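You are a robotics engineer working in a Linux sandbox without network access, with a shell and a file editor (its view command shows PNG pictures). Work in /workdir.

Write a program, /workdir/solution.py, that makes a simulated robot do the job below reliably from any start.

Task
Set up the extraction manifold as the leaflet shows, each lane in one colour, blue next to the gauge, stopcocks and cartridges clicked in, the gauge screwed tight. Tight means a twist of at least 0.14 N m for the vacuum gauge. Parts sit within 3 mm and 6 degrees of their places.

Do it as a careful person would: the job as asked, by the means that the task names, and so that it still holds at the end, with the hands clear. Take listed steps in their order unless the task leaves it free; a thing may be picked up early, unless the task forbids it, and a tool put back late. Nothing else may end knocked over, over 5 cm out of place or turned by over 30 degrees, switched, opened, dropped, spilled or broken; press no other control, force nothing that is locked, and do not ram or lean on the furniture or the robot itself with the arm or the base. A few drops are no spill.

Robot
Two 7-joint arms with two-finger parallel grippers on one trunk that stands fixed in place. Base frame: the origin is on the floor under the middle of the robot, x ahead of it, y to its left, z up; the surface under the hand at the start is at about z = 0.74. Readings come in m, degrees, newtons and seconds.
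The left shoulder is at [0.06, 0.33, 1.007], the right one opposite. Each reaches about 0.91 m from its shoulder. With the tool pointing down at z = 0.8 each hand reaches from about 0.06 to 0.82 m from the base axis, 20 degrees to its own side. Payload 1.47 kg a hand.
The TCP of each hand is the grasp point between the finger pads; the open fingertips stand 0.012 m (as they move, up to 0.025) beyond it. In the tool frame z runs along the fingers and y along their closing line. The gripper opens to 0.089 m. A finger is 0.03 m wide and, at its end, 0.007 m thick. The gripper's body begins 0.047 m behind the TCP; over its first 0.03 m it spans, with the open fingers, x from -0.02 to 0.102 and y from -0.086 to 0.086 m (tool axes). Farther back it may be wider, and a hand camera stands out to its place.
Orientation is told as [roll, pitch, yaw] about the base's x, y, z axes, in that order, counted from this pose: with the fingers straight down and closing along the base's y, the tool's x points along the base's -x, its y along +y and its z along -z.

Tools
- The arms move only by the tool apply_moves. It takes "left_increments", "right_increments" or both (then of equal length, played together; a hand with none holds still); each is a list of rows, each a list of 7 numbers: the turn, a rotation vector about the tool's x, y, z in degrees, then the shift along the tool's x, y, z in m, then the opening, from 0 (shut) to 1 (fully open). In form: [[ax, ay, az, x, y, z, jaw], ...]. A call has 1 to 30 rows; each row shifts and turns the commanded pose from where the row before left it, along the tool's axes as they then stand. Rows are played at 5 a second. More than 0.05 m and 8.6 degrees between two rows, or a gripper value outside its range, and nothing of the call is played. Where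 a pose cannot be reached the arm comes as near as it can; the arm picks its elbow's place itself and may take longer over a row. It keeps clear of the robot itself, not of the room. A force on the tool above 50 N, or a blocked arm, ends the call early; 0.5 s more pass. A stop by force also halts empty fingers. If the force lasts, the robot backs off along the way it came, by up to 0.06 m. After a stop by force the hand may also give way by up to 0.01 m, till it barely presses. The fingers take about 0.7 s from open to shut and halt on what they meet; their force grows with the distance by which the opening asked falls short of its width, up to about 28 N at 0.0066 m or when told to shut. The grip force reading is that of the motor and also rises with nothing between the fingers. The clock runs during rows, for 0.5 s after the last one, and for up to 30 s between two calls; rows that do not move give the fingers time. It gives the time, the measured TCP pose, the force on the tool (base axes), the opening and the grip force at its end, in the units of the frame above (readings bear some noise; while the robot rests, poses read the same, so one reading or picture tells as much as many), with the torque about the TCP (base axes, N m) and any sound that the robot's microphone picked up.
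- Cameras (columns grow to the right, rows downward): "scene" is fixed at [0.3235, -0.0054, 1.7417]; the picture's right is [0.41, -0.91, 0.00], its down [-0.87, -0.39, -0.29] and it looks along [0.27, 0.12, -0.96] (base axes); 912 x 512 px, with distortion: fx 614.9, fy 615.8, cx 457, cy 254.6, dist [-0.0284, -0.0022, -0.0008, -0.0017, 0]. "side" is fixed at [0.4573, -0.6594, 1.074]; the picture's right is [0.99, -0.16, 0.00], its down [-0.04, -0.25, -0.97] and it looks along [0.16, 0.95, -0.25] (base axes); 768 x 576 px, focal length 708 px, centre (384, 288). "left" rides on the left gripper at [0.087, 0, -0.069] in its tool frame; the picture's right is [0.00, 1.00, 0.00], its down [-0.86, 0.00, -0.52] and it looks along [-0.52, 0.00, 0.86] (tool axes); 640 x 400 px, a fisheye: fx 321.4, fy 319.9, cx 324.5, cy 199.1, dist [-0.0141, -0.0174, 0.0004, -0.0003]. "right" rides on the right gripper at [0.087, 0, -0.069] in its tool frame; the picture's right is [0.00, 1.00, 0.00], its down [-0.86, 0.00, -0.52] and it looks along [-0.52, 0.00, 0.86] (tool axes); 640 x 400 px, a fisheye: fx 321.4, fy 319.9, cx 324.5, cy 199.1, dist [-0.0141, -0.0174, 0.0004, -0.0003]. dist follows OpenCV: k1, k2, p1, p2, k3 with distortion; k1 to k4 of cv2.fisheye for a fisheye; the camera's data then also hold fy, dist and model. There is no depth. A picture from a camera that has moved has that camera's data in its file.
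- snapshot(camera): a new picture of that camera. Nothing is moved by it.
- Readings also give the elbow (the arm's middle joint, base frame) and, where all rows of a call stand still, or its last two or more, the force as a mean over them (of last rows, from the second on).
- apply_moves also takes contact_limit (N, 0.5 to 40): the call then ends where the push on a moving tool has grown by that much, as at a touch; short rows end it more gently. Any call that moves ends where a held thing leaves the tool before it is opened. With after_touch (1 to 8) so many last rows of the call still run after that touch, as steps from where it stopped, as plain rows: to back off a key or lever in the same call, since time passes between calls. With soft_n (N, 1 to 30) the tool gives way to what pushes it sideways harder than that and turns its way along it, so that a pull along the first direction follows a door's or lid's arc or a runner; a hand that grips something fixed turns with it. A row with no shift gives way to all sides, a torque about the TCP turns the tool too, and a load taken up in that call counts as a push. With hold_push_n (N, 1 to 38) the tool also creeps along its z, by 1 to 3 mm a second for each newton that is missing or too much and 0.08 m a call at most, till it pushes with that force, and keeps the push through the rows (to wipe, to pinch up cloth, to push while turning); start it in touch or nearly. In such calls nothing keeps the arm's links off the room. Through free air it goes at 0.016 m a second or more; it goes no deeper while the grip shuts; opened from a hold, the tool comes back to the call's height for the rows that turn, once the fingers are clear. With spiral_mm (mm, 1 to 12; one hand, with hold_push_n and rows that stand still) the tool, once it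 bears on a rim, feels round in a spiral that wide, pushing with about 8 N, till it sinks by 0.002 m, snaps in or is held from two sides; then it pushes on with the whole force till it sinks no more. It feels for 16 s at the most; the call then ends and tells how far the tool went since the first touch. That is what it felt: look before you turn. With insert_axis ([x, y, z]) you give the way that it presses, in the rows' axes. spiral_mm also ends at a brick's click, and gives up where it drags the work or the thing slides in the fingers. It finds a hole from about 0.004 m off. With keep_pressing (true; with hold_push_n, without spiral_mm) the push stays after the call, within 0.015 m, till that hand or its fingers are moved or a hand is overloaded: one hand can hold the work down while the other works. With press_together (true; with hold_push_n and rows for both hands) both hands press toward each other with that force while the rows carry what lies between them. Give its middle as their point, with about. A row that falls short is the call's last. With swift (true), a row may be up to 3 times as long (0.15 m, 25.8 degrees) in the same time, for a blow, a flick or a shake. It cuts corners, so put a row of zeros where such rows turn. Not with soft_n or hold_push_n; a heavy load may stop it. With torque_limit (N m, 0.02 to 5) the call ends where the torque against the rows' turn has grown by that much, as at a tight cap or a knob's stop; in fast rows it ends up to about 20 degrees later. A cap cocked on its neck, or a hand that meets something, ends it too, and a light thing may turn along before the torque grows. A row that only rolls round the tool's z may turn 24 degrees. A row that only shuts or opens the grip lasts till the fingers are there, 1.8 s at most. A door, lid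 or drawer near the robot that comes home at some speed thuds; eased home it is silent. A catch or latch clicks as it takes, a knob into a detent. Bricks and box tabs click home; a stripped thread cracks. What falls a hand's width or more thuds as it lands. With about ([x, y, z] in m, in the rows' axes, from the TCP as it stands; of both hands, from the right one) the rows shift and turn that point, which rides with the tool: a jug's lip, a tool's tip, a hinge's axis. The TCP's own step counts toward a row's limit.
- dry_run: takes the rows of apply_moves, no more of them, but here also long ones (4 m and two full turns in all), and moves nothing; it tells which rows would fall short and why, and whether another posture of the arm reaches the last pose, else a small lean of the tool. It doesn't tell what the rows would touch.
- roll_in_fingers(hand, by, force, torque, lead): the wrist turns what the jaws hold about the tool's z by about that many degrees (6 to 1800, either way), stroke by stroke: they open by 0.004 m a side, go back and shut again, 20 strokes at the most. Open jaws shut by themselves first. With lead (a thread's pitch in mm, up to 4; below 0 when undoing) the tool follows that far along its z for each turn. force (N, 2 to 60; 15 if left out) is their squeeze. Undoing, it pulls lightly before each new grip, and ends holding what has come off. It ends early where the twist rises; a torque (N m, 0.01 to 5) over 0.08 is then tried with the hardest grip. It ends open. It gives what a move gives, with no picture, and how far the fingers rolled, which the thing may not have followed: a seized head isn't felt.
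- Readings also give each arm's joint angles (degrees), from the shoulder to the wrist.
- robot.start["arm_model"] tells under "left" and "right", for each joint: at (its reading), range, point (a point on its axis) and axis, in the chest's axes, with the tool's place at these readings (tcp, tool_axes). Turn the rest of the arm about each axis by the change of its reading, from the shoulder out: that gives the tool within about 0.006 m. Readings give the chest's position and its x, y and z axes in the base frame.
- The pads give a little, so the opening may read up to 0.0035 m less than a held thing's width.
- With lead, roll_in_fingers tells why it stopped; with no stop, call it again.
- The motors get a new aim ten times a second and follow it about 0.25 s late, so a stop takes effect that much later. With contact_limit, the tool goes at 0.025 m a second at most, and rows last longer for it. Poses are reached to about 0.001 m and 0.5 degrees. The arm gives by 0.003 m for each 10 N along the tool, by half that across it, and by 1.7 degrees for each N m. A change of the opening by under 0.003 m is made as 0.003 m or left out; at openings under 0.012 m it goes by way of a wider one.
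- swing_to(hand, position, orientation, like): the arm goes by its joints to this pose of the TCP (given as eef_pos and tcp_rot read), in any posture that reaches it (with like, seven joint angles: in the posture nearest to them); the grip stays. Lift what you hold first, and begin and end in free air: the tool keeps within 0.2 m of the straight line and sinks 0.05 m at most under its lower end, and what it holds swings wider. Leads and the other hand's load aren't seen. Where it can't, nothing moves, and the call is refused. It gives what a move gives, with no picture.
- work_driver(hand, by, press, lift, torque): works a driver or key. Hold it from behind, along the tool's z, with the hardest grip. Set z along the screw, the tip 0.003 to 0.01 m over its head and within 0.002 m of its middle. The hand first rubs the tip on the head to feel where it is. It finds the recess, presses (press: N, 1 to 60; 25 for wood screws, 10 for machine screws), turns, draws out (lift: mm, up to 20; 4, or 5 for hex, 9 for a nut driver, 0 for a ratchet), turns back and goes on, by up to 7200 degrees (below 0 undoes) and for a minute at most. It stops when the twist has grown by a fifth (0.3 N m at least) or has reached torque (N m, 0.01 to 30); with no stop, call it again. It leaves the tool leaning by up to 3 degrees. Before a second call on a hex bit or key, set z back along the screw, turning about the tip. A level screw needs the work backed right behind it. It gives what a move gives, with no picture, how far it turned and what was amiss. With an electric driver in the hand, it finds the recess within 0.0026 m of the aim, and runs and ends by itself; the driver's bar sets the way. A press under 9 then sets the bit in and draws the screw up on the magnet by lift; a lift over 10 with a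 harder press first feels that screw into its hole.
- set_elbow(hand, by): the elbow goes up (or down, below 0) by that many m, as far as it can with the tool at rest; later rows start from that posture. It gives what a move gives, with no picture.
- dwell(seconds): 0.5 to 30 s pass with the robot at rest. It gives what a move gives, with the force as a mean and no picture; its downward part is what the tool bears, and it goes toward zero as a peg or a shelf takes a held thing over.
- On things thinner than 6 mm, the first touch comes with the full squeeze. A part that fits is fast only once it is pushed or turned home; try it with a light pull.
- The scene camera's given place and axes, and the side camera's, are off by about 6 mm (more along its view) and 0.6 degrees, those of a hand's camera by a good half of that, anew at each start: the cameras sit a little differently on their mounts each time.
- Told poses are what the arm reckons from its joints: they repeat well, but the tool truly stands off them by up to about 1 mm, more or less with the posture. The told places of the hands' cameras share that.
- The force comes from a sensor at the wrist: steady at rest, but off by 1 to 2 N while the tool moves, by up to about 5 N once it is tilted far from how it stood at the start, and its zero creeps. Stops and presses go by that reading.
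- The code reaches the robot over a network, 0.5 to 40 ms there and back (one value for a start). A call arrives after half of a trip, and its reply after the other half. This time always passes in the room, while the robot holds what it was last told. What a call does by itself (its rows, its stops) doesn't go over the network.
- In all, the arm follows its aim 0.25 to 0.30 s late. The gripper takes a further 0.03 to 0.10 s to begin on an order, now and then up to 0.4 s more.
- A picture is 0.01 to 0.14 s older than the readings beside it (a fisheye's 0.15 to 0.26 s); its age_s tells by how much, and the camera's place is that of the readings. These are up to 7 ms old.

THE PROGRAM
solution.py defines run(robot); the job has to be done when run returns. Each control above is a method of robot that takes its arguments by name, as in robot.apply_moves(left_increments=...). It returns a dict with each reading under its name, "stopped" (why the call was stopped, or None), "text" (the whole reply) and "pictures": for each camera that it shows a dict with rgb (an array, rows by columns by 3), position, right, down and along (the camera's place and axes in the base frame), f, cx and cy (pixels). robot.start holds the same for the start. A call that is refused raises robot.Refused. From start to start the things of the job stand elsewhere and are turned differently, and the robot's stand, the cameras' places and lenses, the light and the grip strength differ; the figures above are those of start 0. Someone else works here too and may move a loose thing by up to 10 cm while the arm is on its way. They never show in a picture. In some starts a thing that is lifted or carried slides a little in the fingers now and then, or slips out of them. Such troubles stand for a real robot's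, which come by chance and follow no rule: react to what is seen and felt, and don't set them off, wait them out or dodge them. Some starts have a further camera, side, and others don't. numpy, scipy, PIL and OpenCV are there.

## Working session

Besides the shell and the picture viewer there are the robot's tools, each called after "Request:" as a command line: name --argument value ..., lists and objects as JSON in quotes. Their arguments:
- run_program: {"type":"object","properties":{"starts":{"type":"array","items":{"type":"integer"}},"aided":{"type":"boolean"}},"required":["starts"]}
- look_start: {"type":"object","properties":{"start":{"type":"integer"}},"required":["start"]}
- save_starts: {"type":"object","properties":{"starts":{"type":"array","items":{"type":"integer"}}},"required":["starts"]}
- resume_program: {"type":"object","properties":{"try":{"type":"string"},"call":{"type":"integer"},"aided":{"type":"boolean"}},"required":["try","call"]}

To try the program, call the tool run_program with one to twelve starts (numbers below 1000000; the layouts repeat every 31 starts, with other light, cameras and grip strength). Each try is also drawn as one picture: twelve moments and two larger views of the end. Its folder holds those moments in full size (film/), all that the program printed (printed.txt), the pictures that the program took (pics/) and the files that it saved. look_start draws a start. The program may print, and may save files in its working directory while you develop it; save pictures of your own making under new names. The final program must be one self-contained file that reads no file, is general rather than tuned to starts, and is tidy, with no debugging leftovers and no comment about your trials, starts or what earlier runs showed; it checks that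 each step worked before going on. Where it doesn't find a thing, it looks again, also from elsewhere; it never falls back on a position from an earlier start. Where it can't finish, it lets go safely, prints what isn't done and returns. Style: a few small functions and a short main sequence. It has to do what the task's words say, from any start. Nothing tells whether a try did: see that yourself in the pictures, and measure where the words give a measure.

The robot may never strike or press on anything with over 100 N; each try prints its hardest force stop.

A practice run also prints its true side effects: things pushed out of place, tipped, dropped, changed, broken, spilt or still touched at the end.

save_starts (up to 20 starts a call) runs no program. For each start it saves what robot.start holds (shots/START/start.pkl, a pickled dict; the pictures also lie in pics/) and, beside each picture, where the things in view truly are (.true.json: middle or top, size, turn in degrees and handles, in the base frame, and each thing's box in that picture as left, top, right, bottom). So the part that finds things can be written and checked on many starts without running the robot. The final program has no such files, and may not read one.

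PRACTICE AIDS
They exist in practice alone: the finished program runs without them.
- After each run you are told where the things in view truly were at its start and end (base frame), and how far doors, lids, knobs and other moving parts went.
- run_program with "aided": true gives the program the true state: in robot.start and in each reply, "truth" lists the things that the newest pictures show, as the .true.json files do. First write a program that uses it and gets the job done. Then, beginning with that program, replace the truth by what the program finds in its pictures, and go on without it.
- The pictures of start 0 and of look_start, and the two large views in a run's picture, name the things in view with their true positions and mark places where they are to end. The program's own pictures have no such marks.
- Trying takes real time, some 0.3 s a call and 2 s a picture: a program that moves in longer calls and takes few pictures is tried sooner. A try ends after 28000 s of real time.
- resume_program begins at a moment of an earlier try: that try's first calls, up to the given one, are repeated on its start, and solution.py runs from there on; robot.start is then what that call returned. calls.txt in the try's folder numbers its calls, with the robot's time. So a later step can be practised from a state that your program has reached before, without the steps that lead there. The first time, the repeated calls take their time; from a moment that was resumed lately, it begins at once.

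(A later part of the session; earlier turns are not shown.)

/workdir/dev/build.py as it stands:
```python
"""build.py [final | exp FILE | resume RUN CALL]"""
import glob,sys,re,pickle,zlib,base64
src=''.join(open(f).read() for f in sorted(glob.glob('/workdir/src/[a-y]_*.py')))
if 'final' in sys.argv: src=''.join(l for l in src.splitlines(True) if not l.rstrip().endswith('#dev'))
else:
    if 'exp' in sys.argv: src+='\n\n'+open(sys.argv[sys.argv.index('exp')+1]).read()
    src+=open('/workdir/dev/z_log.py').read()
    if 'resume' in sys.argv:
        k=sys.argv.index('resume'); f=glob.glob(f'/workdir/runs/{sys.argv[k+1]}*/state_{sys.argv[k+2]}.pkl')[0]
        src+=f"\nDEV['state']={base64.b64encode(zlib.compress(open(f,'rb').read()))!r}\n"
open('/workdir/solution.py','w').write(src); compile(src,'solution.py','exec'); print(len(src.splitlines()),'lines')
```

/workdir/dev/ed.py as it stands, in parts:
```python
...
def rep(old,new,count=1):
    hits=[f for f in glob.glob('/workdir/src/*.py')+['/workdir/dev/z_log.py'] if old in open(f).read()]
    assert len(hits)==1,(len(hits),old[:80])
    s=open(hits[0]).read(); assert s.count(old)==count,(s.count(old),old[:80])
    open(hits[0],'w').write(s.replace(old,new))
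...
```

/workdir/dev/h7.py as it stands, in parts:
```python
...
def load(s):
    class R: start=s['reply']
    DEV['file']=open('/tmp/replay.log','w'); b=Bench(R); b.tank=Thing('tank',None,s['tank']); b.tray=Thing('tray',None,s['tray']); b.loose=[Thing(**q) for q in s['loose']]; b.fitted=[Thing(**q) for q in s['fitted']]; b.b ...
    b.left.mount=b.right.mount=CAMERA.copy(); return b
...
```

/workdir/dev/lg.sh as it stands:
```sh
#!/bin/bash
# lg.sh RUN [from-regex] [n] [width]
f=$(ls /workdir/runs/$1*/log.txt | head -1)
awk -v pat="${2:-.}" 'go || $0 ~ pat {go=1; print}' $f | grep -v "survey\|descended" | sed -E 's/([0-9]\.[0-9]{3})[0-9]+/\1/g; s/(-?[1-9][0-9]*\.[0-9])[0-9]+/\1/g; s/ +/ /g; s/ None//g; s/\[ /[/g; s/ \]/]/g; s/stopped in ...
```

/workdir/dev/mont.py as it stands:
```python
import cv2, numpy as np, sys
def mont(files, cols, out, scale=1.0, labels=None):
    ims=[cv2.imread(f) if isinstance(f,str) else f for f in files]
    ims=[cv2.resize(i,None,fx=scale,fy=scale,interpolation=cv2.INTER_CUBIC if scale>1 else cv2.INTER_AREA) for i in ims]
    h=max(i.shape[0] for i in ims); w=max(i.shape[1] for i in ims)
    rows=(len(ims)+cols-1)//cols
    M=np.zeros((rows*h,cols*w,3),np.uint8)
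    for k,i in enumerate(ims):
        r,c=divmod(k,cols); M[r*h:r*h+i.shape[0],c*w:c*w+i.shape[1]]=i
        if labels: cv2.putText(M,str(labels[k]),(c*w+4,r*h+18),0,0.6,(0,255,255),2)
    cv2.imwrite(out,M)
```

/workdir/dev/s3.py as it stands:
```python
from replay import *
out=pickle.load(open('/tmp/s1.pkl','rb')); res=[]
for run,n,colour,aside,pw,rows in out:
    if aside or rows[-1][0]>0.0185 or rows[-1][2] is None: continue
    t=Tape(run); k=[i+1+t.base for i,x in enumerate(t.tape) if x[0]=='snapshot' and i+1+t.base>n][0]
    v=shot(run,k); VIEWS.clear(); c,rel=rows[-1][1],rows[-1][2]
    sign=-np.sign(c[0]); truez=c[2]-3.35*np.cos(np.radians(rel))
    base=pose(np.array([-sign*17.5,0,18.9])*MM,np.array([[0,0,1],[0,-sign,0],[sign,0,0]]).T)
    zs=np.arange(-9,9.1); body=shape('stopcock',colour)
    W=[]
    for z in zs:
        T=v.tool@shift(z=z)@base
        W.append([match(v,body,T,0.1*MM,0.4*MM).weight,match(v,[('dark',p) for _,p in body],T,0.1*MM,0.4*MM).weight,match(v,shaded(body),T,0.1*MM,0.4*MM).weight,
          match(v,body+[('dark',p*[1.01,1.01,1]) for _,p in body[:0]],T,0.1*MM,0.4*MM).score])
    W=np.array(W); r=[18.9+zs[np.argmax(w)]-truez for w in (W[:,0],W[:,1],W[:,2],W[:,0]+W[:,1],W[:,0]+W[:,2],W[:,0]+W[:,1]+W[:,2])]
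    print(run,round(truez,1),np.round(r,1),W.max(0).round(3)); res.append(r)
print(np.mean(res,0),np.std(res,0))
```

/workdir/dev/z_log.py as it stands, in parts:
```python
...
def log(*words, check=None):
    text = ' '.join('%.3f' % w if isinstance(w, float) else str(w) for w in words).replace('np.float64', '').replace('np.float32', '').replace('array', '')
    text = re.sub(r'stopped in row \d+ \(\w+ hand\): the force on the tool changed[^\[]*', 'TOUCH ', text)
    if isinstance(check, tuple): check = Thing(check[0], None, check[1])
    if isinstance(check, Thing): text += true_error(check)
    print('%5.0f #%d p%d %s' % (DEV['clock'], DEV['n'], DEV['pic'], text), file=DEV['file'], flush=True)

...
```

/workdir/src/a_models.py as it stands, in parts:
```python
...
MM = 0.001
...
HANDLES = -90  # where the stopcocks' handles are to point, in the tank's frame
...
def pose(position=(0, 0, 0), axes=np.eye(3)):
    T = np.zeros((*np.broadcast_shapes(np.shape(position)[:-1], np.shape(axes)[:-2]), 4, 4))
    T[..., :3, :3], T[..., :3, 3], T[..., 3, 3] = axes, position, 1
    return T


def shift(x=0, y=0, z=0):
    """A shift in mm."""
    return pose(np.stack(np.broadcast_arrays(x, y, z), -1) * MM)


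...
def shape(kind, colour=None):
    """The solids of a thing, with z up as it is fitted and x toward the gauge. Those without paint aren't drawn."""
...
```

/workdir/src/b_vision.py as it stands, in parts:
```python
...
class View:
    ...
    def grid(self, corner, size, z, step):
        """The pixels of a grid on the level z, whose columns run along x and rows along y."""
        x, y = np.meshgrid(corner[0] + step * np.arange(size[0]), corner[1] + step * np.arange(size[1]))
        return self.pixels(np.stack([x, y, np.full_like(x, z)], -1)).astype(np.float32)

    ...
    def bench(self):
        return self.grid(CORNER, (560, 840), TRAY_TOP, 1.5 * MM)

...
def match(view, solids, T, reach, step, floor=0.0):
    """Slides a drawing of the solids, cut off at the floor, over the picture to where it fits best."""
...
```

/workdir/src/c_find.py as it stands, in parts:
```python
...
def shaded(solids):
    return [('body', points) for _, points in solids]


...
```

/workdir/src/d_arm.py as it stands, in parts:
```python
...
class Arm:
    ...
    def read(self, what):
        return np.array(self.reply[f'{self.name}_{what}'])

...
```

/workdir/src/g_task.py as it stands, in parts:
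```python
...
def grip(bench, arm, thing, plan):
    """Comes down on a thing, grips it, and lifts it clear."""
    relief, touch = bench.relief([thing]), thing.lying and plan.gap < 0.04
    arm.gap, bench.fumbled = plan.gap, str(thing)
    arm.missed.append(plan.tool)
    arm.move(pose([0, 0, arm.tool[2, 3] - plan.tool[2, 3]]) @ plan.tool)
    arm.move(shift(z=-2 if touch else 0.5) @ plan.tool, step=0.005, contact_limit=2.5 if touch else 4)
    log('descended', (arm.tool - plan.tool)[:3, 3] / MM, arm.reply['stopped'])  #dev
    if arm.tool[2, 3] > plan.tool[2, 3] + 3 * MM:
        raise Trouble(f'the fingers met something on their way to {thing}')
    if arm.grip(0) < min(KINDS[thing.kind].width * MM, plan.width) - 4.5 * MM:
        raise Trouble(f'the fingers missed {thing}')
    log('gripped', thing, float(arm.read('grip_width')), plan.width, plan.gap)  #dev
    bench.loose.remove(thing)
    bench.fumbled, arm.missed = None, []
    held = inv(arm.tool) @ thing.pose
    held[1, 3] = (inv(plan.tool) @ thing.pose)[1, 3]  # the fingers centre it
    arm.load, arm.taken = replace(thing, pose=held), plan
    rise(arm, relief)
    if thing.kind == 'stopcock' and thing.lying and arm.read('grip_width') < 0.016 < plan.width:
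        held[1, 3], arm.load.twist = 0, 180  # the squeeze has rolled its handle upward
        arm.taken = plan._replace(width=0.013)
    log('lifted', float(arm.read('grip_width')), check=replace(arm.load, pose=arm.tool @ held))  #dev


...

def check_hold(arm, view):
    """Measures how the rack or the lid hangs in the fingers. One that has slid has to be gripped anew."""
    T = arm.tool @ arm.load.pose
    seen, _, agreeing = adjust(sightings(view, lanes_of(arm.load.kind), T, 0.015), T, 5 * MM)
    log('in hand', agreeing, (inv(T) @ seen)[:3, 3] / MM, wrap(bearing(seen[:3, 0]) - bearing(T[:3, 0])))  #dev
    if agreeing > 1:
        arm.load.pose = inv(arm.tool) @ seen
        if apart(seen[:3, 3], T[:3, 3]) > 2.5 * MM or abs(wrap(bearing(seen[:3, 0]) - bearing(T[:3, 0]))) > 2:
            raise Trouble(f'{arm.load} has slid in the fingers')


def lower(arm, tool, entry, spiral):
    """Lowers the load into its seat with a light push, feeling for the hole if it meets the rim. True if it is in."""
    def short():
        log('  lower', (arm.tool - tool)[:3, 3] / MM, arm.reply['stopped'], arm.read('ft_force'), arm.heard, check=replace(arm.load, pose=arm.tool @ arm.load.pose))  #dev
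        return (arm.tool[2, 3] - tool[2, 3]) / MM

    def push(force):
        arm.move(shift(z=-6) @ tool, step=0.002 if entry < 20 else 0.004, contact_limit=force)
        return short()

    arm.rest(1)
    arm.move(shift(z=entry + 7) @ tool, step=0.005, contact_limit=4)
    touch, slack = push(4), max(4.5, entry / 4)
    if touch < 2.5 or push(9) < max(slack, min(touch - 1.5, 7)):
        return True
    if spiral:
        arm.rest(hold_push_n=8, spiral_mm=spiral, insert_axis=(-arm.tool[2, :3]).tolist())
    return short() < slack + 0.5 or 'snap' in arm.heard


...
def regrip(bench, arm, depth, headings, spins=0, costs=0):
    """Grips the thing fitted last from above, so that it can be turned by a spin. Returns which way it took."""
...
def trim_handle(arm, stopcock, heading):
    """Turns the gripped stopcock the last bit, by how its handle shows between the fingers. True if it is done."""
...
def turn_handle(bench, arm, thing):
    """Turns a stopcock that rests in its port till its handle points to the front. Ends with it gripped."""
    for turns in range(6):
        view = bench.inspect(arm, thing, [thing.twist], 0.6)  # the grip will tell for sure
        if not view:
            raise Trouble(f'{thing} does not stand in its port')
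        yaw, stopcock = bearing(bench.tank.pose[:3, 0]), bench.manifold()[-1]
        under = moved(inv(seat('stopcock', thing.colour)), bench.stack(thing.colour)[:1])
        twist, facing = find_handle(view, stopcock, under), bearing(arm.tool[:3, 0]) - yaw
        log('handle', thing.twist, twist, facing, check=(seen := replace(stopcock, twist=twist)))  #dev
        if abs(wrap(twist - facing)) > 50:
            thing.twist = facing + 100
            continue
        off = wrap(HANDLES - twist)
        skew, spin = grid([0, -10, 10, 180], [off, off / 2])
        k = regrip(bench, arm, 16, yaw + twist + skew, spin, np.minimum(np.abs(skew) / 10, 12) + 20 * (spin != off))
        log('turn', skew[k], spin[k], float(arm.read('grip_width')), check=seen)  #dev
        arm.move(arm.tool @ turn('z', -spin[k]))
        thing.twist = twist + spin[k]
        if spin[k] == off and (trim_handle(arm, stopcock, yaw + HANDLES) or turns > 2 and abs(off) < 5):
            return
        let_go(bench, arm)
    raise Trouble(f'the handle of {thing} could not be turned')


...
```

```bash
cd /workdir; cat src/d_arm.py src/e_plan.py; sed -n 1,150p src/c_find.py
```

```text
# ---------------------------------------------------------------- the arms

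OPEN, RELEASE = 0.089, 0.007  # the widest opening; how far the fingers open to let go
DOWN = turn('y', 180)
LINKS = [(0, 0, 0), (0, 0, 0), (0.0525, 0, 0.293), (-0.0775, 0, 0.3426), (0, 0, 0), (-0.076, 0, 0.097), (0, 0, 0.1497)]
CAMERA = pose([0.087, 0, -0.069], np.array([[0, 1, 0], [-0.8557, 0, -0.5175], [-0.5175, 0, 0.8557]]).T)
FINGER = [((-15, 15), (0, 7), (-12, 0)), ((-15, 15), (0, 12.5), (-38, -12)), ((-10, 10), (0, 20), (-46, -38)),
          ((-7, 7), (0, 31), (-52, -46)), ((-7, 7), (0, 41), (-58, -52)), ((-7, 7), (0, 50), (-72, -58))]
PALM = [((-21, 30), (-54, 54), (-77, -46)), ((-41, 41), (-55, 55), (-120, -77)), ((-61, -33), (-30, 30), (-124, -77)),
        ((30, 115), (-17, 17), (-104, -55)), ((-48, 48), (-48, 48), (-260, -120))]


def shoulder(side):
    return np.array([0.06, 0.33 * side, 1.007])


def fingertip(gap):
    """How far the fingertips stand beyond the TCP at an opening."""
    return np.interp(gap, [0, 0.013, 0.027, 0.044, 0.067, 0.089], [0.0247, 0.0254, 0.0256, 0.024, 0.020, 0.0128])


def shell(xs, ys, zs, spacing):
    """Points all over the faces of a box given in mm."""
    ticks = [np.linspace(a, b, int(abs(b - a) / spacing) + 2) for a, b in (xs, ys, zs)]
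    points = np.stack(np.meshgrid(*ticks), -1).reshape(-1, 3)
    return MM * points[np.any((points == points.min(0)) | (points == points.max(0)), axis=1)]


def outline(thing):
    """Points all over a thing, in its own frame."""
    return np.vstack([shell(*np.array([points.min(0), points.max(0)]).T / MM, 10) for _, points in thing.solids])


def footprint(thing):
    return carry(thing.pose, outline(thing)) * [1, 1, 0] + [0, 0, TABLE]


@functools.cache
def hand_points(gap):
    finger = np.vstack([shell(*part, 7) for part in FINGER]) + [0, gap / 2, fingertip(gap)]
    return np.vstack([finger, finger * [1, -1, 1], *(shell(*part, 16) for part in PALM)])


def forward(side, joints):
    """The tool's pose for each row of joint angles."""
    R, p = np.eye(3), shoulder(side)
    for axis, angle, link in zip('zyzyzyz', joints.T, LINKS):
        R = R @ rotation(axis, -side * angle if axis == 'z' else angle)
        p = p + R @ link
    return pose(p, R * [-1, -1, 1])


def zyz(R):
    return np.degrees([np.arctan2(R[:, 1, 2], R[:, 0, 2]), np.arccos(np.clip(R[:, 2, 2], -1, 1)),
                       np.arctan2(R[:, 2, 1], -R[:, 2, 0])])


def inverse(side, tools, flare):
    """Joint angles for tool poses, with the elbow swung out by so many degrees, and the strain of each posture."""
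    z = tools[:, :3, 2]
    wrist = target = tools[:, :3, 3] - 0.2467 * z - shoulder(side)
    for _ in range(12):
        d = norm(wrist, axis=-1)
        bend = np.arccos(np.clip((d * d - 0.2977 ** 2 - 0.3513 ** 2) / (2 * 0.2977 * 0.3513), -1, 1))
        lean = np.arccos(wrist[:, 2] / d) - np.arctan2(0.3513 * np.sin(bend), 0.2977 + 0.3513 * np.cos(bend))
        upper = (Rotation.from_rotvec(-side * flare * wrist / d[:, None], degrees=True).as_matrix()
                 @ rotation('z', bearing(wrist)) @ rotation('y', np.degrees(lean) - 10.16))
        fore = upper @ rotation('y', np.degrees(bend) + 22.91)
        offset = fore[:, :, 2] - z * np.sum(fore[:, :, 2] * z, -1, keepdims=True)
        miss = target - 0.076 * offset / (norm(offset, axis=-1, keepdims=True) + 1e-9) - wrist
        wrist = wrist + 0.7 * miss
    hand = fore.transpose(0, 2, 1) @ tools[:, :3, :3] * [-1, -1, 1]
    q = np.stack([*zyz(upper), np.degrees(bend) + 22.91, *zyz(hand)], -1)
    q[:, :3] = np.where(np.abs(q[:, 2:3]) > 90, wrap(q[:, :3] * [1, -1, 1] + [180, 0, 180]), q[:, :3])
    q[:, ::2] *= -side
    room = (apart(wrist + shoulder(side), shoulder(-side)) - 0.245) / (3 * MM)  # from the other arm
    spare = np.min([q[:, 3] - 38, 165 - q[:, 3], q[:, 5] - 14, 150 - q[:, 5], 168 - np.abs(q[:, ::2]).max(-1), room], 0)
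    strain = flare / 15 + np.abs(q[:, 2]) / 60 + np.maximum(15 - spare, 0) / 5
    return q, np.where((spare > 0) & (norm(miss, axis=-1) < 2 * MM), strain, np.inf)


def posture(side, tools):
    """The easiest joint angles for each tool pose, and their strain; that is infinite for a pose out of reach."""
    joints, strains = zip(*(inverse(side, tools, flare) for flare in (0, 30, 60)))
    pick = np.argmin(strains, 0), np.arange(len(tools))
    return np.array(joints)[pick], np.array(strains)[pick]


class Arm:
    def __init__(self, robot, name):
        self.robot, self.name, self.side = robot, name, 1 if name == 'left' else -1
        self.reply, self.mount, self.gap = robot.start, CAMERA, OPEN
        self.load = None  # the thing held, with its pose in the tool's frame
        self.taken = None  # the plan by which it was gripped
        self.heard = ''
        self.slips = []  # the places where it lost a load
        self.missed = []  # the tool poses of grips that got nothing
        self.shunned = []  # the joint angles of postures that led to trouble

    def read(self, what):
        return np.array(self.reply[f'{self.name}_{what}'])

    @property
    def tool(self):
        roll, pitch, yaw = self.read('tcp_rot')
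        return pose(self.read('eef_pos')) @ turn('z', yaw) @ turn('y', pitch) @ turn('x', roll) @ DOWN

    @property
    def points(self):
        """Points all over the hand and what it holds, in the tool's frame."""
        hand = hand_points(round(max(self.gap, float(self.read('grip_width'))), 3))
        return np.vstack([hand, carry(self.load.pose, outline(self.load))]) if self.load else hand

    def call(self, control, **arguments):
        """Runs one of the robot's controls. Returns why it stopped early, if it did."""
        try:
            self.reply = getattr(self.robot, control)(**arguments)
        except self.robot.Refused as refusal:
            raise Trouble(f'the {self.name} arm refused a move: {refusal}') from None
        self.heard += ''.join(line for line in self.reply['text'].splitlines() if 'heard' in line)
        empty = self.read('grip_width') < 0.004 or 'left the tool' in str(self.reply['stopped'])
        if self.load and self.gap == 0 and empty:
            lost, self.load = self.load, None
            self.slips.append(self.tool[:3, 3])
            raise Trouble(f'{lost} slipped out of the fingers')
        return self.reply['stopped']

    def play(self, rows, **options):
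        rows = [[*map(float, row), min(float(self.gap) / OPEN, 1)] for row in rows]
        for first in range(0, len(rows), 30):
            if stopped := self.call('apply_moves', **{f'{self.name}_increments': rows[first:first + 30]}, **options):
                return stopped

    def rest(self, rows=2, **options):
        return self.play(np.zeros((rows, 6)), **options)

    def grip(self, gap):
        self.gap = gap
        self.rest(3)
        return float(self.read('grip_width'))

    def move(self, goal, step=0.02, **options):
        """Moves the tool in a straight line."""
        way = inv(self.tool) @ goal
        swing = Rotation.from_matrix(way[:3, :3]).as_rotvec(degrees=True)
        count = int(max(norm(way[:3, 3]) / step, norm(swing) / 8)) + 1
        turned = Rotation.from_rotvec(-np.outer(np.arange(count), swing) / count, degrees=True)
        rows = [[*swing / count, *slide] for slide in turned.apply(way[:3, 3] / count)]
        return self.play(rows + [np.zeros(6)], **options)

    def swing(self, joints, goal):
        """Goes to a pose by the joints."""
        R = goal[:3, :3] @ DOWN[:3, :3]
        yaw = bearing(R[:, 0]) if abs(R[2, 0]) < 0.9999 else bearing(R[:, 1]) - 90
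        R = rotation('z', -yaw) @ R
        roll, pitch = np.degrees([np.arctan2(-R[1, 2], R[1, 1]), np.arctan2(-R[2, 0], R[0, 0])]).tolist()
        stopped = self.call('swing_to', hand=self.name, position=goal[:3, 3].tolist(),
                            orientation=[roll, pitch, float(wrap(yaw))], like=joints.tolist())
        if stopped:
            raise Trouble(f'the {self.name} arm was stopped on its way: {stopped}')

    def look(self):
        self.rest()
        return View(self.robot.snapshot(camera=self.name)['pictures'][self.name], self.tool @ self.mount)


# ---------------------------------------------------------------- planning

Plan = namedtuple('Plan', 'tool width gap cost')  # where the hand grips, what width it meets, how wide it opens
REGRASP = 25  # the cost of putting a part down to grip it anew


class Relief:
    """The heights of all that stands on the bench."""
    CELL, SIZE = 1.5 * MM, (600, 860)

    def __init__(self, backdrop, things):
        heights = np.zeros_like(backdrop)
        solids = [points for thing in things for _, points in moved(thing.pose, thing.solids)]
        for points in sorted(solids, key=lambda points: points[:, 2].max()):
            hull = cv2.convexHull(np.int32((points[:, :2] - CORNER) / self.CELL * 16))
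            cv2.fillConvexPoly(heights, hull, points[:, 2].max(), cv2.LINE_8, 4)
        self.grown = {0: np.maximum(heights, backdrop)}

    def above(self, points, margin=0):
        """How far points lie over the relief, once that is widened by a margin (mm)."""
        if margin not in self.grown:
            disc = cv2.getStructuringElement(cv2.MORPH_ELLIPSE, (2 * round(margin * MM / self.CELL) + 1,) * 2)
            self.grown[margin] = cv2.dilate(self.grown[0], disc)
        col, row = (np.clip((points[..., k] - CORNER[k]) / self.CELL + 0.5, 0, self.SIZE[k] - 1).astype(int)
                    for k in (0, 1))
        return points[..., 2] - self.grown[margin][row, col]

    def clearance(self, poses, points, margin):
        """For each pose, the least height over the relief of the points that ride with it."""
        return np.hstack([self.above(points @ T[:, :3, :3].transpose(0, 2, 1) + T[:, None, :3, 3], margin).min(1)
                          for T in np.array_split(poses, len(poses) // 200 + 1)])

    def lifted(self, tools, points, least=0.0):
        """The tool poses, raised until the points are well clear, also of any small part that was overlooked."""
        lowest = (tools[:, 2, :3] @ points.T).min(1) + tools[:, 2, 3]
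        lift = np.maximum(0.02 - self.clearance(tools, points, 12), TABLE + 0.08 - lowest).clip(least)
        return shift(z=lift / MM) @ tools

    def hides(self, point, tools):
        """Whether something stands between a point and the hand's camera."""
        eyes = (tools @ CAMERA)[:, None, :3, 3]
        return self.above(point + np.linspace(0.05, 0.6, 20)[:, None] * (eyes - point)).min(1) < 0


def aimed(point, heading, tilt=0):
    """A tool at a point, fingers down, its camera toward the heading; a tilt raises the camera's side."""
    return pose(point) @ turn('z', np.add(heading, 180)) @ DOWN @ turn('y', tilt)


def grid(*axes):
    return [a.ravel() for a in np.meshgrid(*axes)]


def effort(arm, tools, gaps, relief):
    """How awkward it is to come down to each tool pose; infinite if out of reach, or if the hand would touch."""
    cost, gaps = np.full(len(tools), np.inf), np.broadcast_to(np.round(gaps, 3), len(tools))
    level = np.abs(tools[:, 2, 1]) < 0.1
    if level.any():
        cost[level] = (posture(arm.side, tools[level])[1] + posture(arm.side, shift(z=90) @ tools[level])[1]) / 2
    for gap in set(gaps[np.isfinite(cost)]):
        for margin, penalty in ((1.5, np.inf), (3, 2), (6, 1)):
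            these = np.isfinite(cost) & (gaps == gap)
            cost[these] += np.where(relief.clearance(tools[these], hand_points(gap), margin) < MM, penalty, 0)
    return cost


def detour(arm, tools, then=None):
    """A cost for the way that the joints have to go, and for postures like those that led to trouble."""
    joints = posture(arm.side, tools)[0]
    cost = np.abs(joints - (arm.read('joint angles') if then is None else then)).max(-1) / 90
    return cost + sum(6 * (np.abs(joints - shunned).max(-1) < 30) for shunned in arm.shunned)


def legs(side, start, end):
    """The stops into which a swing by the joints is cut so that each leg is short and keeps near its straight line."""
    way = forward(side, np.linspace(start, end, 21))[:, :3, 3]
    astray, sag = norm(way - np.linspace(way[0], way[-1], 21), axis=-1).max(), way[[0, -1], 2].min() - way[:, 2].min()
    if astray < 0.12 and sag < 0.03 and np.abs(end - start).max() < 100:
        return [end]
    return legs(side, start, (start + end) / 2) + legs(side, (start + end) / 2, end)


def travel(arm, goal, relief):
    """Swings the arm to a pose in free air, by a way that clears the relief."""
    start, ((end,), (strain,)) = arm.read('joint angles'), posture(arm.side, goal[None])
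    if np.isinf(strain):
        raise Trouble(f'a place is out of the {arm.name} arm\'s reach')
    for lift, lead in itertools.product((0, 3, 6, 10, 15, 22, 30), (0.5, 0.2, 0)):
        stops = [start + share * (end - start) - [0, lift, 0, 0, 0, 0, 0] for share in sorted({lead, 1 - lead}) if lift]
        pairs = list(itertools.pairwise([start, *stops, end]))
        way = forward(arm.side, np.vstack([np.linspace(a, b, 40) for a, b in pairs]))
        clearance = relief.clearance(way, arm.points, 8)
        if clearance.min() > min(0.012, clearance[0] - MM):
            *stops, _ = [stop for a, b in pairs for stop in legs(arm.side, a, b)]
            arm.shunned.append(end)
            for stop in stops:
                arm.swing(stop, forward(arm.side, stop[None])[0])
            arm.swing(end, goal)
            return arm.shunned.pop()
    arm.shunned.append(end)
    raise Trouble(f'the {arm.name} arm finds no free way')


def rise(arm, relief):
    """Draws the hand straight up until it and its load are clear."""
    arm.move(relief.lifted(arm.tool[None], arm.points, 0.02)[0], step=0.015)


def hold_point(thing):
    """The point of a thing that the pads centre on, and how far they reach below it."""
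    kind = KINDS[thing.kind]
    if thing.kind == 'gauge' and not thing.upright:
        return thing.at(kind.waist), 9 * MM
    if thing.lying:
        return thing.at(kind.waist), (kind.width / 2 - 2 * (thing.middle[2] > TRAY_TOP)) * MM
    return thing.at(kind.top - 8), 8 * MM


def grasps(thing, exact):
    """Ways to grip a thing from above; the exact ones leave no doubt about how it then sits in the fingers."""
    point, below = hold_point(thing)
    gripped = thing.solids[-1:] if thing.kind in PLATES else thing.solids
    body = np.vstack([points for _, points in moved(thing.pose, gripped)])
    along = bearing(thing.pose[:3, 2]) if thing.lying else bearing(thing.pose[:3, 0]) + (thing.twist or 0)
    for angle, tilt, slide in itertools.product(range(0, 360, 15), (-15, *range(-30, 61, 10)), (0, -5, 5, -10, 10)):
        skew = abs(wrap(2 * angle)) / 2
        cost, true = abs(tilt) / 10 + abs(slide) / 4, True
        if thing.lying:
            steepest = {'stopcock': 0, 'cartridge': 20, 'gauge': 30, 'tube': 60}[thing.kind]
            true = skew == 0 and abs(tilt) <= steepest and not slide
            cost += 4 if skew == 90 else skew / 10 + 10 * (skew > 45) + 3 * (thing.kind == 'stopcock' and tilt != 0)
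        elif thing.kind == 'stopcock':
            true, cost = skew <= 15, cost + (0 if skew <= 15 else skew / 10)
        elif thing.kind in PLATES:
            cost += (90 - skew) / 15 + 3 * abs(slide)
        elif thing.kind == 'gauge':
            true = not (tilt or slide)
        across = turn('z', along + angle)[:3, 1]
        span = (body - point) @ across
        sin, cos = np.sin(np.radians(abs(tilt))), np.cos(np.radians(tilt))
        x = slide * MM - np.sign(tilt) * max(0.015 - below / (2 * sin + 1e-9), 0)
        depth = (below - (0.015 + np.sign(tilt) * x) * sin) / cos
        if abs(x) < 0.012 and depth > 0 and (true or not exact) and np.isfinite(cost):
            straightened = thing.lying and 0 < skew < 90  # by the grip
            width = KINDS[thing.kind].width * MM if straightened else np.ptp(span)
            middle = point + across * (span.min() + span.max()) / 2
            tool = aimed(middle, along + angle, tilt) @ pose([-x, 0, depth - fingertip(width)])
            yield Plan(tool, width, min(np.ptp(span) + 0.012, OPEN), cost)
            yield Plan(tool, width, min(np.ptp(span) + 0.006, OPEN), cost + 1.5)


def choose_grasp(arm, thing, goals, relief, exact):
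    """The easiest grasp with which the arm can also put the thing at one of its goals."""
    tools, widths, gaps, costs = map(np.array, zip(*grasps(thing, exact)))
    costs += effort(arm, tools, gaps, relief) + detour(arm, tools) + 3 * relief.hides(thing.middle, shift(z=70) @ tools)
    for tool in arm.missed:
        costs += 15 * (apart(tools[:, :3, 3], tool[:3, 3]) < 6 * MM) * (np.abs(tools[:, :3, 1] @ tool[:3, 1]) > 0.98)
    plan = Plan(None, None, None, np.inf)
    for k in np.argsort(costs)[:120]:
        if costs[k] >= plan.cost:
            break
        closing = np.arange(widths[k], gaps[k], 0.008).round(3)
        if all(relief.clearance(tools[k:k + 1], hand_points(gap), 0) > 0 for gap in closing):
            total = costs[k] + placing(arm, inv(tools[k]) @ thing.pose, widths[k], goals, relief)[1]
            plan = min(plan, Plan(tools[k], widths[k], gaps[k], total), key=lambda option: option.cost)
    return plan


def placing(arm, held, width, goals, relief):
    """The easiest tool pose with which a held thing is at one of its goals (poses and costs), and its cost."""
    poses, costs = goals
    tools = poses @ inv(held)
    costs = costs + effort(arm, tools, width + RELEASE, relief) + detour(arm, tools) / 2
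    return tools[np.argmin(costs)], costs.min()


def free_spot(relief, arms, near, radius):
    """A free place on the bench, with room for the hand, in easy reach of the arms, above all of the first."""
    x, y = grid(np.arange(0.34, 0.75, 0.015), np.arange(-0.45, 0.58, 0.015))
    spots = np.stack([x, y, np.full_like(x, TABLE)], -1)
    cost = apart(spots, near)
    for weight, height, reach in ((10, 0, radius), (1, 55, 115)):
        disc = np.vstack([rod(None, height, height, r)[1][:24] for r in np.arange(reach, 0, -12)])
        cost += weight * (relief.clearance(pose(spots), disc, 9) < 0)
    for weight, arm in zip((3, 1.5), arms):
        cost += weight * np.maximum(np.abs(apart(spots, shoulder(arm.side)) - 0.53) - 0.1, 0)
    return spots[np.argmin(cost)]


# ---------------------------------------------------------------- finding things

def find_by_lanes(view, solids, step):
    """A thing with the four coloured lanes, guessed from each pair of patches that lie the right distance apart."""
    spots = {colour: view.spots(colour, TABLE + max(points[:, 2].mean() for paint, points in solids if paint == colour))
             for colour in LANES}
    guesses = []
    for a, b in itertools.combinations(LANES, 2):
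        for p, q in itertools.product(spots[a], spots[b]):
            if abs(apart(p, q) / MM - LANES[a] + LANES[b]) < 6:
                guesses.append(flat(*p[:2], TABLE, bearing(p - q)) @ shift(-LANES[a]))
    found = best(match(view, solids, T, 4 * step, step) for T in guesses)
    return swivel(view, solids, found.pose, 3, step) if guesses else found


def find_by_brass(view, solids, step):
    """The tank, guessed from each brass-coloured patch."""
    guesses = [match(view, solids, flat(*p[:2], TABLE, yaw) @ shift(-127), 6 * step, step)
               for p in view.spots('yellow', TABLE + 0.07, 250, 6000) for yaw in range(0, 360, 10)]
    return best(swivel(view, solids, m.pose, 4, step) for m in sorted(guesses, key=lambda m: -m.score)[:4])


def find_tray(view, step):
    mask = cv2.remap(view.layer('slate'), view.bench, None, cv2.INTER_LINEAR) > 0.5
    mask = cv2.morphologyEx(mask.astype(np.uint8), cv2.MORPH_OPEN, np.ones((5, 5)))
    solids, guesses = shape('tray'), []
    for outline in cv2.findContours(mask, cv2.RETR_EXTERNAL, cv2.CHAIN_APPROX_SIMPLE)[0]:
        middle, (a, b), yaw = cv2.minAreaRect(outline)
        if a * b > 4500:
            T = flat(*CORNER + np.multiply(middle, 1.5 * MM), TABLE, yaw + 90 * (b > a))
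            guesses.append(swivel(view, solids, match(view, solids, T, 0.03, step).pose, 4, step))
    return best(guesses)


def find_backdrop(view, things):
    """A cautious relief of whatever large thing stands at the back of the bench, such as the leaflet."""
    for thing in things:
        view.erase('paper', moved(thing.pose, thing.solids))
    mask = view.from_above(['paper'], CORNER, Relief.SIZE, TABLE, Relief.CELL)[0] > 0.5
    mask = cv2.morphologyEx(mask.astype(np.uint8), cv2.MORPH_CLOSE, np.ones((7, 7)))
    mask = cv2.morphologyEx(mask, cv2.MORPH_OPEN, np.ones((25, 25)))
    mask[:, :int(0.4 / Relief.CELL)] = 0
    mask = cv2.morphologyEx(mask, cv2.MORPH_CLOSE, np.ones((61, 61)))
    return TABLE - 0.004 + np.minimum(2.4 * Relief.CELL * np.cumsum(mask, 1, np.float32), 0.35)


def level_under(point, supports):
    """The height of the surface below a point: the bench, or the top of one of the supports."""
    for support in supports:
        slab = support.solids[0][1]
        if np.all(np.abs(carry(inv(support.pose), point)[:2]) < slab[:, :2].max(0)):
            return support.pose[2, 3] + slab[:, 2].max()
    return TABLE


def laid(kind, floor):
    """The pose of a part that lies along x."""
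    return pose([0, 0, floor + KINDS[kind].width / 2 * MM]) @ turn('y', 88 if kind == 'cartridge' else 90)


def stances(kind, floor):
    """The ways in which a part may rest on a level, as poses over the origin, and how likely each is."""
    odds = (0.85 if floor == TRAY_TOP else 1) * (0.9 if kind == 'tube' else 1)
    ways = [(turn('z', yaw) @ laid(kind, floor), odds) for yaw in range(0, 360, 30)]
    if kind == 'gauge':  # on its face, or leaning on its stem
        ways.append((pose([0, 0, floor + 36 * MM]) @ turn('y', 180), odds))
        ways += [(flat(0, 0, floor + 5.5 * MM, yaw) @ turn('y', 48), odds) for yaw in range(0, 360, 30)]
    if floor == TRAY_TOP:
        ways.append((pose([0, 0, TABLE + KINDS[kind].stowed * MM]), 1))  # in its place on the tray
    if kind != 'stopcock':  # on its end
        ways.append((pose([0, 0, floor + 6 * MM * (kind == 'cartridge')]), 0.96 if kind == 'tube' else 0.9))
    return ways


def find_part(view, colour, kinds, spot, supports, step):
    """The part and the stance that explain a coloured patch best."""
    around = 0.025 * np.array([[0, 0, 0], [1, 0, 0], [-1, 0, 0], [0, 1, 0], [0, -1, 0]])
    floors = {round(level_under(view.onto(spot, z) + d, supports), 3) for z in (0.75, 0.8, 0.86) for d in around}
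    guesses, reach = [], (10 if colour else 18) * MM
    for kind, floor in itertools.product(kinds, floors):
        for stance, odds in stances(kind, floor):
            part = Thing(kind, colour, stance)
            T = pose(view.onto(spot, part.middle[2]) - part.middle) @ stance
            if abs(level_under(T[:3, 3], supports) - floor) < 0.03:
                part.score, part.pose, weight = match(view, part.solids, T, reach, 1.5 * step, floor)
                if abs(level_under(part.at(KINDS[kind].top / 2), supports) - floor) < 0.002:
                    guesses.append((weight * odds, part, floor, odds))
    guesses.sort(key=lambda guess: -guess[0])
    finer = []
    for _, part, floor, odds in [g for kind in kinds for g in [g for g in guesses if g[1].kind == kind][:4]]:
        found = (swivel(view, part.solids, part.pose, 10, step, floor) if part.lying
                 else match(view, part.solids, part.pose, 3 * step, step, floor))
        finer.append((found.weight * odds, replace(part, pose=found.pose, score=found.score * odds)))
    return max(finer, key=lambda guess: guess[0], default=(0, Thing('tube')))[1]


def find_gauge(view, near, reach, supports, step):
    """The gauge, guessed from its white face and, as it may have fallen over, from each dark or brassy patch."""
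    face = match(view, shape('gauge'), pose(near - [0, 0, 0.02]), reach, 1.5 * step).pose[:3, 3] + [0, 0, 0.02]
    patches = view.spots('dark', near[2], 150, 9000) + view.spots('yellow', near[2])
    spots = [face] + [spot for spot in patches if apart(spot, near) < reach]
    return best(find_part(view, None, ['gauge'], spot, supports, step) for spot in spots)


def shaded(solids):
    return [('body', points) for _, points in solids]


def find_handle(view, stopcock, under=(), floor=0.0):
    """Where a stopcock's handle points. If it stands, brightness tells that best: colour fades next to the white."""
    def solids(twist):
        return moved(stopcock.pose, replace(stopcock, twist=twist).solids + list(under))

    def shades(twist):
        (_, knob), (_, lever) = moved(stopcock.pose @ turn('z', twist), HANDLE)
        body = shaded(solid for solid in solids(twist) if solid[0] in LANES)
        return body + [('flank', knob), ('flank', lever), ('lit', lever[1::2])]

    def weight(drawing, step):
        return match(view, drawing, np.eye(4), 1.2 * MM, step * MM, floor).weight

    if stopcock.lying:
        return max((80, 180, 280), key=lambda twist: weight(solids(twist), 0.3))
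    twists = np.arange(-10, 361, 10)
    if under:  # before the white lid, it takes the colours to tell on which side it is
        twists = max(range(0, 360, 20), key=lambda twist: weight(solids(twist), 0.8)) + np.arange(-40, 41, 10)
    weights = [weight(shades(twist), 0.3) for twist in twists]
    k = 1 + np.argmax(weights[1:-1])
    return twists[k] + 10 * summit(weights[k - 1:k + 2])


def find_parts(view, wanted, spots, supports, step):
    """The small parts at coloured spots. Each one found is taken out of the picture, so that those it touches show."""
    parts = []
    for colour, kinds in wanted.items():
        tried = []
        while fresh := [p for p in spots(colour) if all(apart(p, q) > 3 * MM for q in tried)]:
            tried.append(fresh[0])
            part = find_part(view, colour, kinds, fresh[0], supports, step)
            if part.score > 0.4:
                if part.kind == 'stopcock' and step < MM:
                    floor = level_under(part.middle, supports)
                    part.twist = find_handle(view, part, floor=floor)
                    score, part.pose, _ = match(view, part.solids, part.pose, 1.2 * MM, 0.3 * MM, floor)
                    part.score = max(part.score, score)
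                parts.append(part)
                view.erase(colour, moved(part.pose, part.solids))
    return parts
```

```bash
cd /workdir/dev; ls /tmp/s1.pkl && timeout 500 python3 s3.py; cat ed.py | head -30
```

```text
/tmp/s1.pkl
030_start85 18.6 [-1.7  0.3  0.3 -1.7 -1.7  0.3] [0.057 0.035 0.009 0.301]
030_start86 18.1 [-0.2  1.8  1.8  1.8 -0.2  1.8] [0.071 0.05  0.012 0.352]
031_start80 25.5 [-0.6  0.4  0.4  0.4  0.4  0.4] [0.088 0.084 0.022 0.408]
031_start80 17.5 [0.4 1.4 1.4 0.4 0.4 0.4] [0.056 0.038 0.01  0.48 ]
033_start104 18.9 [-1. -8. -2. -1. -1. -1.] [0.069 0.043 0.012 0.38 ]
036_start100 19.6 [-3.7 -1.7  8.3 -3.7 -3.7 -3.7] [0.037 0.005 0.004 0.191]
037_start114 18.5 [0.4 0.4 0.4 0.4 0.4 0.4] [0.059 0.031 0.009 0.325]
037_start114 14.8 [-3.9 -0.9 -0.9 -3.9 -3.9  0.1] [0.053 0.07  0.011 0.235]
037_start116 20.0 [-1.1  0.9  0.9 -1.1 -1.1  0.9] [0.062 0.045 0.012 0.328]
037_start117 18.1 [-1.2 -1.2 -1.2 -1.2 -1.2 -1.2] [0.077 0.041 0.011 0.418]
039_start130 11.5 [2.4 1.4 1.4 1.4 2.4 1.4] [0.104 0.055 0.016 0.506]
039_start134 19.8 [-8.9  0.1  0.1  0.1 -2.9  0.1] [0.03  0.044 0.008 0.15 ]
039_start135 17.8 [ 0.1  2.1 -0.9  0.1  0.1  0.1] [ 0.1   -0.018  0.008  0.523]
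[-1.472 -0.242  0.758 -0.626 -0.934 -0.011] [2.683 2.49  2.424 1.661 1.731 1.319]
import glob
def rep(old,new,count=1):
    hits=[f for f in glob.glob('/workdir/src/*.py')+['/workdir/dev/z_log.py'] if old in open(f).read()]
    assert len(hits)==1,(len(hits),old[:80])
    s=open(hits[0]).read(); assert s.count(old)==count,(s.count(old),old[:80])
    open(hits[0],'w').write(s.replace(old,new))
def redef(head,new):
    """replaces the function/method that starts with the line `head`"""
    hits=[f for f in glob.glob('/workdir/src/*.py') if '\n'+head in open(f).read()]
    assert len(hits)==1,(len(hits),head)
    L=open(hits[0]).read().split('\n'); i=[k for k,l in enumerate(L) if l.startswith(head)]; assert len(i)==1,head
    i=i[0]; ind=len(head)-len(head.lstrip()); j=i+1
    while j<len(L) and (not L[j].strip() or len(L[j])-len(L[j].lstrip())>ind): j+=1
    while not L[j-1].strip(): j-=1
    if not new:
        while j<len(L) and not L[j].strip(): j+=1
    open(hits[0],'w').write('\n'.join(L[:i]+(new.strip('\n').split('\n') if new else [])+L[j:]))
```

```bash
cd /workdir; ls runs | tail -12; for r in $(ls runs | grep '^039'); do echo $r; dev/lg.sh $r . 2000 200 | grep -n -i "trouble" | cut -c1-200; done
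```

```text
038_start125
038_start126
038_start127
038_start128
039_start129
039_start130
039_start131
039_start132
039_start133
039_start134
039_start135
039_start158
039_start129
039_start130
7: 48 #25 p6 TROUBLE fingers missed rack 
138: 630 #341 p56 TROUBLE yellow stopcock does not stand in its port 
039_start131
95: 443 #222 p36 TROUBLE seat of green stopcock cannot be reached 
039_start132
039_start133
039_start134
039_start135
112: 539 #270 p43 TROUBLE left arm refused a move: it found no way there; nothing moved 
039_start158
```

```bash
cd /workdir; cp -r src backup/src_1930; cd dev; cat > /tmp/e1.py <<'EOF'
from ed import *
rep('''    if thing.kind == 'stopcock' and thing.lying and arm.read('grip_width') < 0.016 < plan.width:
        held[1, 3], arm.load.twist = 0, 180  # the squeeze has rolled its handle upward
        arm.taken = plan._replace(width=0.013)
''','')
rep('''def lower(arm, tool, entry, spiral):''','''def check_roll(arm, view):
    """Measures where a stopcock sits that has rolled in the squeeze until the fingers came onto its body."""
    body = shape('stopcock', arm.load.colour)
    drawings = (body, shaded(body), [('dark', points) for _, points in body])
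    poses = shift(y=-arm.load.pose[1, 3] / MM, z=np.arange(-9, 10)) @ arm.load.pose
    held = max(poses, key=lambda T: sum(match(view, d, arm.tool @ T, 0.1 * MM, 0.4 * MM).weight for d in drawings))
    log('rolled', (held - arm.load.pose)[:3, 3] / MM, check=replace(arm.load, pose=arm.tool @ held))  #dev
    arm.load, arm.taken = replace(arm.load, pose=held, twist=180), arm.taken._replace(width=0.013)


def lower(arm, tool, entry, spiral):''')
rep('''            check_hold(arm, view)
''','''            check_hold(arm, view)
        elif thing.kind == 'stopcock' and thing.lying and arm.read('grip_width') < 0.016 < arm.taken.width:
            check_roll(arm, view)
''')
rep('''    for turns in range(6):
        view = bench.inspect''','''    for turns in range(7):
        view = bench.inspect''')
rep('''        skew, spin = grid([0, -10, 10, 180], [off, off / 2])
        k = regrip(bench, arm, 16, yaw + twist + skew, spin, np.minimum(np.abs(skew) / 10, 12) + 20 * (spin != off))
''','''        last = abs(off) < 25  # a long turn may leave it leaning, so a new grip follows
        skew, spin = grid([0, -10, 10, 180], [off, off / 2])
        costs = np.minimum(np.abs(skew) / 10, 12 if last else 1) + 20 * (spin != off)
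        k = regrip(bench, arm, 16, yaw + twist + skew, spin, costs)
''')
rep('''        if spin[k] == off and (trim_handle(arm, stopcock, yaw + HANDLES) or turns > 2 and abs(off) < 5):''',
'''        if last and spin[k] == off and (trim_handle(arm, stopcock, yaw + HANDLES) or turns > 3 and abs(off) < 5):''')
EOF
PYTHONPATH=. python3 /tmp/e1.py; cd ..; python3 dev/build.py; dev/lg.sh 039_start131 "===== the green stopcock" 16 220; echo; dev/lg.sh 039_start135 . 2000 200 | sed -n 104,120p
```

```text
1738 lines
 392 #200 p33 ===== green stopcock
 392 #200 p33 awkward green stopcock 40.9 [err [-4.2 -7.1 0.9]]
 396 #203 p34 make room green stopcock 35.6 35.6 15 [err [0.3 -0.3 0.9]]
 409 #206 p35 hover green stopcock 35.6 False ((0.872), ([-0.094, 0.166, 0.]), 280) [err [0.2 -0.2 0.9]]
 409 #206 p35 plan right 35.3 aside 0.032 [0.7 -0.6 0.3] [0.3 -0.2 -0.9]
 417 #209 p35 gripped green stopcock 0.020 0.020 0.032
 419 #210 p35 lifted 0.020 [err [-0.7 0.4 -1.]]
 428 #213 p35 put down [0.535 -0.379 9.0] [err [3.4 1.4 -2.1] tilt 81]
 434 #218 p36 hover green stopcock 3.7 False ((0.807), ([-4.2, -2.1 , 0.]), 280) [err [0.1 0.5 0.9]]
 434 #218 p36 plan right 3.5 direct 0.032 [-0.4 0.9 -0.] [0. -0. -1.]
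 441 #221 p36 gripped green stopcock 0.020 0.020 0.032
 443 #222 p36 lifted 0.020 [err [-0.8 0.1 -0.2]]
 443 #222 p36 TROUBLE seat of green stopcock cannot be reached 
 443 #222 p36 ===== green stopcock
 451 #226 p36 put down [-0.266 0.175 0.2] [err [-0.5 -0.3 -0.1]]
 466 #236 p38 inspect green stopcock 0.502 0.007 1.0 0.010 [1.2 0.794 0.] [err [-224.6 -66.4 122.] yaw -78.7]

 494 #249 p39 text: []
 507 #259 p42 tray drawn [0.003 -0.014 0.] 3.5
 507 #259 p42 make room yellow stopcock 37.3 37.3 9 [err [-1.3 5. -3.1]]
 530 #265 p43 hover yellow stopcock 42.3 False ((0.889), ([-0.203, 0.621, 0.]), 80) [err [-0.2 -0.8 -3.1]]
 530 #265 p43 plan left 35.2 aside 0.043 [-0.2 0.9 -0.3] [0.1 -0.3 -0.9]
 537 #268 p43 gripped yellow stopcock 0.031 0.031 0.043
 539 #269 p43 lifted 0.031 [err [-0.1 -0.7 -6.1] tilt 97]
 539 #270 p43 REFUSED swing_to it found no way there; nothing moved
 539 #270 p43 TROUBLE left arm refused a move: it found no way there; nothing moved 
 539 #270 p43 ===== yellow stopcock
 552 #276 p43 put down [-0.491 -1.0 -0.104] [err [0.4 1.8 -6.1] tilt 97]
 570 #288 p45 inspect yellow stopcock 0.649 0.009 1.3 0.015 [-3.3 -2.9 0.] [err [-179.2 5.3 118.] yaw 18.6]
 572 #291 p46 hover yellow stopcock 6.2 False ((0.774), ([3.4, -2.6, 0.]), 80) [err [0.3 0.4 -3.1]]
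 572 #291 p46 plan right 7.7 direct 0.032 [-0.8 0.6 -0.] [0. -0. -1.]
 580 #294 p46 gripped yellow stopcock 0.013 0.020 0.032
 582 #295 p46 lifted 0.013 [err [-0.4 -0.6 -1.]]
 584 #298 p47 measure stopcock 3 3 3 [4.6 -1.4 -0.128] [err [0.7 -1.7 -0.1] yaw 0.7]
```

```bash
cd /workdir/dev; cat replay.py | head -90
```

```text
"""replay(run): runs the sources (or the run's own solution.py) on a recorded tape, as long as the calls stay the same."""
import sys,glob,pickle,os
sys.path.insert(0,'/workdir/dev')
from mont import mont
for f in sorted(glob.glob('/workdir/src/[a-y]_*.py'))+['/workdir/dev/z_log.py']: exec(compile(open(f).read(),f,'exec'))
class End(BaseException): pass
def folder(run): return sorted(glob.glob(f'/workdir/runs/{run}*'),key=len)[0]
class Tape:
    class Refused(Exception): pass
    def __init__(s,run,stop=None,begin=None):
        d=folder(run); s.start,s.tape=pickle.load(open(d+'/tape.pkl','rb')); s.i=0
        state=pickle.load(open(d+'/resumed.pkl','rb')) if os.path.exists(d+'/resumed.pkl') else None
        s.base=state.get('n',189) if state else 0
        if begin:
            state=pickle.load(open(d+f'/state_{begin}.pkl','rb')); s.i=begin-s.base
            s.start=dict(s.start)
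            for n,k,r in s.tape[:s.i]:
                if n!='snapshot' and not isinstance(r,str): s.start=r
            DEV['pic']=sum(n=='snapshot' for n,k,r in s.tape[:s.i])
        if state:
            import zlib,base64; DEV['state']=base64.b64encode(zlib.compress(pickle.dumps(state)))
        s.stop=stop and stop-s.base
    def __getattr__(s,name):
        def call(**kw):
            if s.i>=len(s.tape) or s.i==s.stop: raise End()
            n,k,r=s.tape[s.i]; s.i+=1
            if n!=name: print('DIVERGED at',s.i+s.base,n,name); raise End()
            if isinstance(r,str): raise s.Refused(r)
            return r
        return call
VIEWS=[]; BENCH=[]
_vi=View.__init__
def _init(s,*a): _vi(s,*a); VIEWS.append(s); s.truth=dict(DEV['truth'])
View.__init__=_init
_bi=Bench.__init__
def _binit(s,*a): _bi(s,*a); BENCH.append(s)
Bench.__init__=_binit
def replay(run,stop=None,quiet=True,begin=None):
    DEV['file']=open('/tmp/replay.log','w') if quiet else sys.stdout; DEV['n']=0
    try: main_run(Taped(Tape(run,stop,begin)))
    except End: return sys.exc_info()[2]
    except Exception: print(traceback.format_exc()[-400:]); return sys.exc_info()[2]
def frame(tb,name):
    out=None
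    while tb:
        if tb.tb_frame.f_code.co_name==name: out=tb.tb_frame.f_locals
        tb=tb.tb_next
    return out
def state(run,n):
    """bench at a checkpoint"""
    DEV['file']=open('/tmp/replay.log','w'); t=Taped(Tape(run,None,n)); b=Bench(t); checkpoint(b,job()); return b
def shot(run,n,mounts=None):
    """view of the snapshot that is call n"""
    t=Tape(run); name,k,r=t.tape[n-1-t.base]; cam=k['camera']; pic=r['pictures'][cam]
    if cam=='scene': v=View(pic,pose(pic['position'],np.array([pic['right'],pic['down'],pic['along']]).T))
    else:
        last=sorted(glob.glob(folder(run)+'/state_*.pkl'),key=lambda f:int(f.split('_')[-1][:-4]))
        m=pickle.load(open(last[-1],'rb'))['mounts'][cam=='right'] if last else CAMERA
        a=Arm(t,cam); a.reply=[x for nm,_,x in t.tape[:n-1-t.base] if nm!='snapshot' and not isinstance(x,str)][-1]; v=View(pic,a.tool@m); v.tool=a.tool
    v.truth={x['name']:x for x in r.get('truth',[])}; return v
def draw(v,things,scale=1):
    im=cv2.resize(v.picture['rgb'][...,::-1],None,fx=scale,fy=scale,interpolation=cv2.INTER_CUBIC)
    for t in things:
        for p,pts in (moved(t.pose,t.solids) if isinstance(t,Thing) else t):
            if p is None: continue
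            uv=(v.pixels(pts)+0.5)*scale-0.5
            cv2.polylines(im,[cv2.convexHull(np.int32(uv*16))],True,(255,0,255),1,cv2.LINE_AA,4)
    return im
def crop(v,point,things=(),half=50,scale=4):
    c=np.int32(v.pixels(np.asarray(point,float))); im=draw(v,things,scale); im=cv2.copyMakeBorder(im,*[half*scale]*4,cv2.BORDER_CONSTANT)
    return im[c[1]*scale:(c[1]+2*half)*scale,c[0]*scale:(c[0]+2*half)*scale].copy()
def relief_image(r):
    h=np.uint8(np.clip((r.grown[0]-0.736)/0.15,0,1)**0.5*255); return cv2.applyColorMap(h.T[::-1,::-1].copy(),cv2.COLORMAP_VIRIDIS)
def callof(run,p):
    t=Tape(run); return [i+1+t.base for i,x in enumerate(t.tape) if x[0]=='snapshot'][p-1]
def before(run,n):
    cps=sorted(int(f.split('_')[-1][:-4]) for f in glob.glob(folder(run)+'/state_*.pkl')); return state(run,[c for c in cps if c<n][-1])
```

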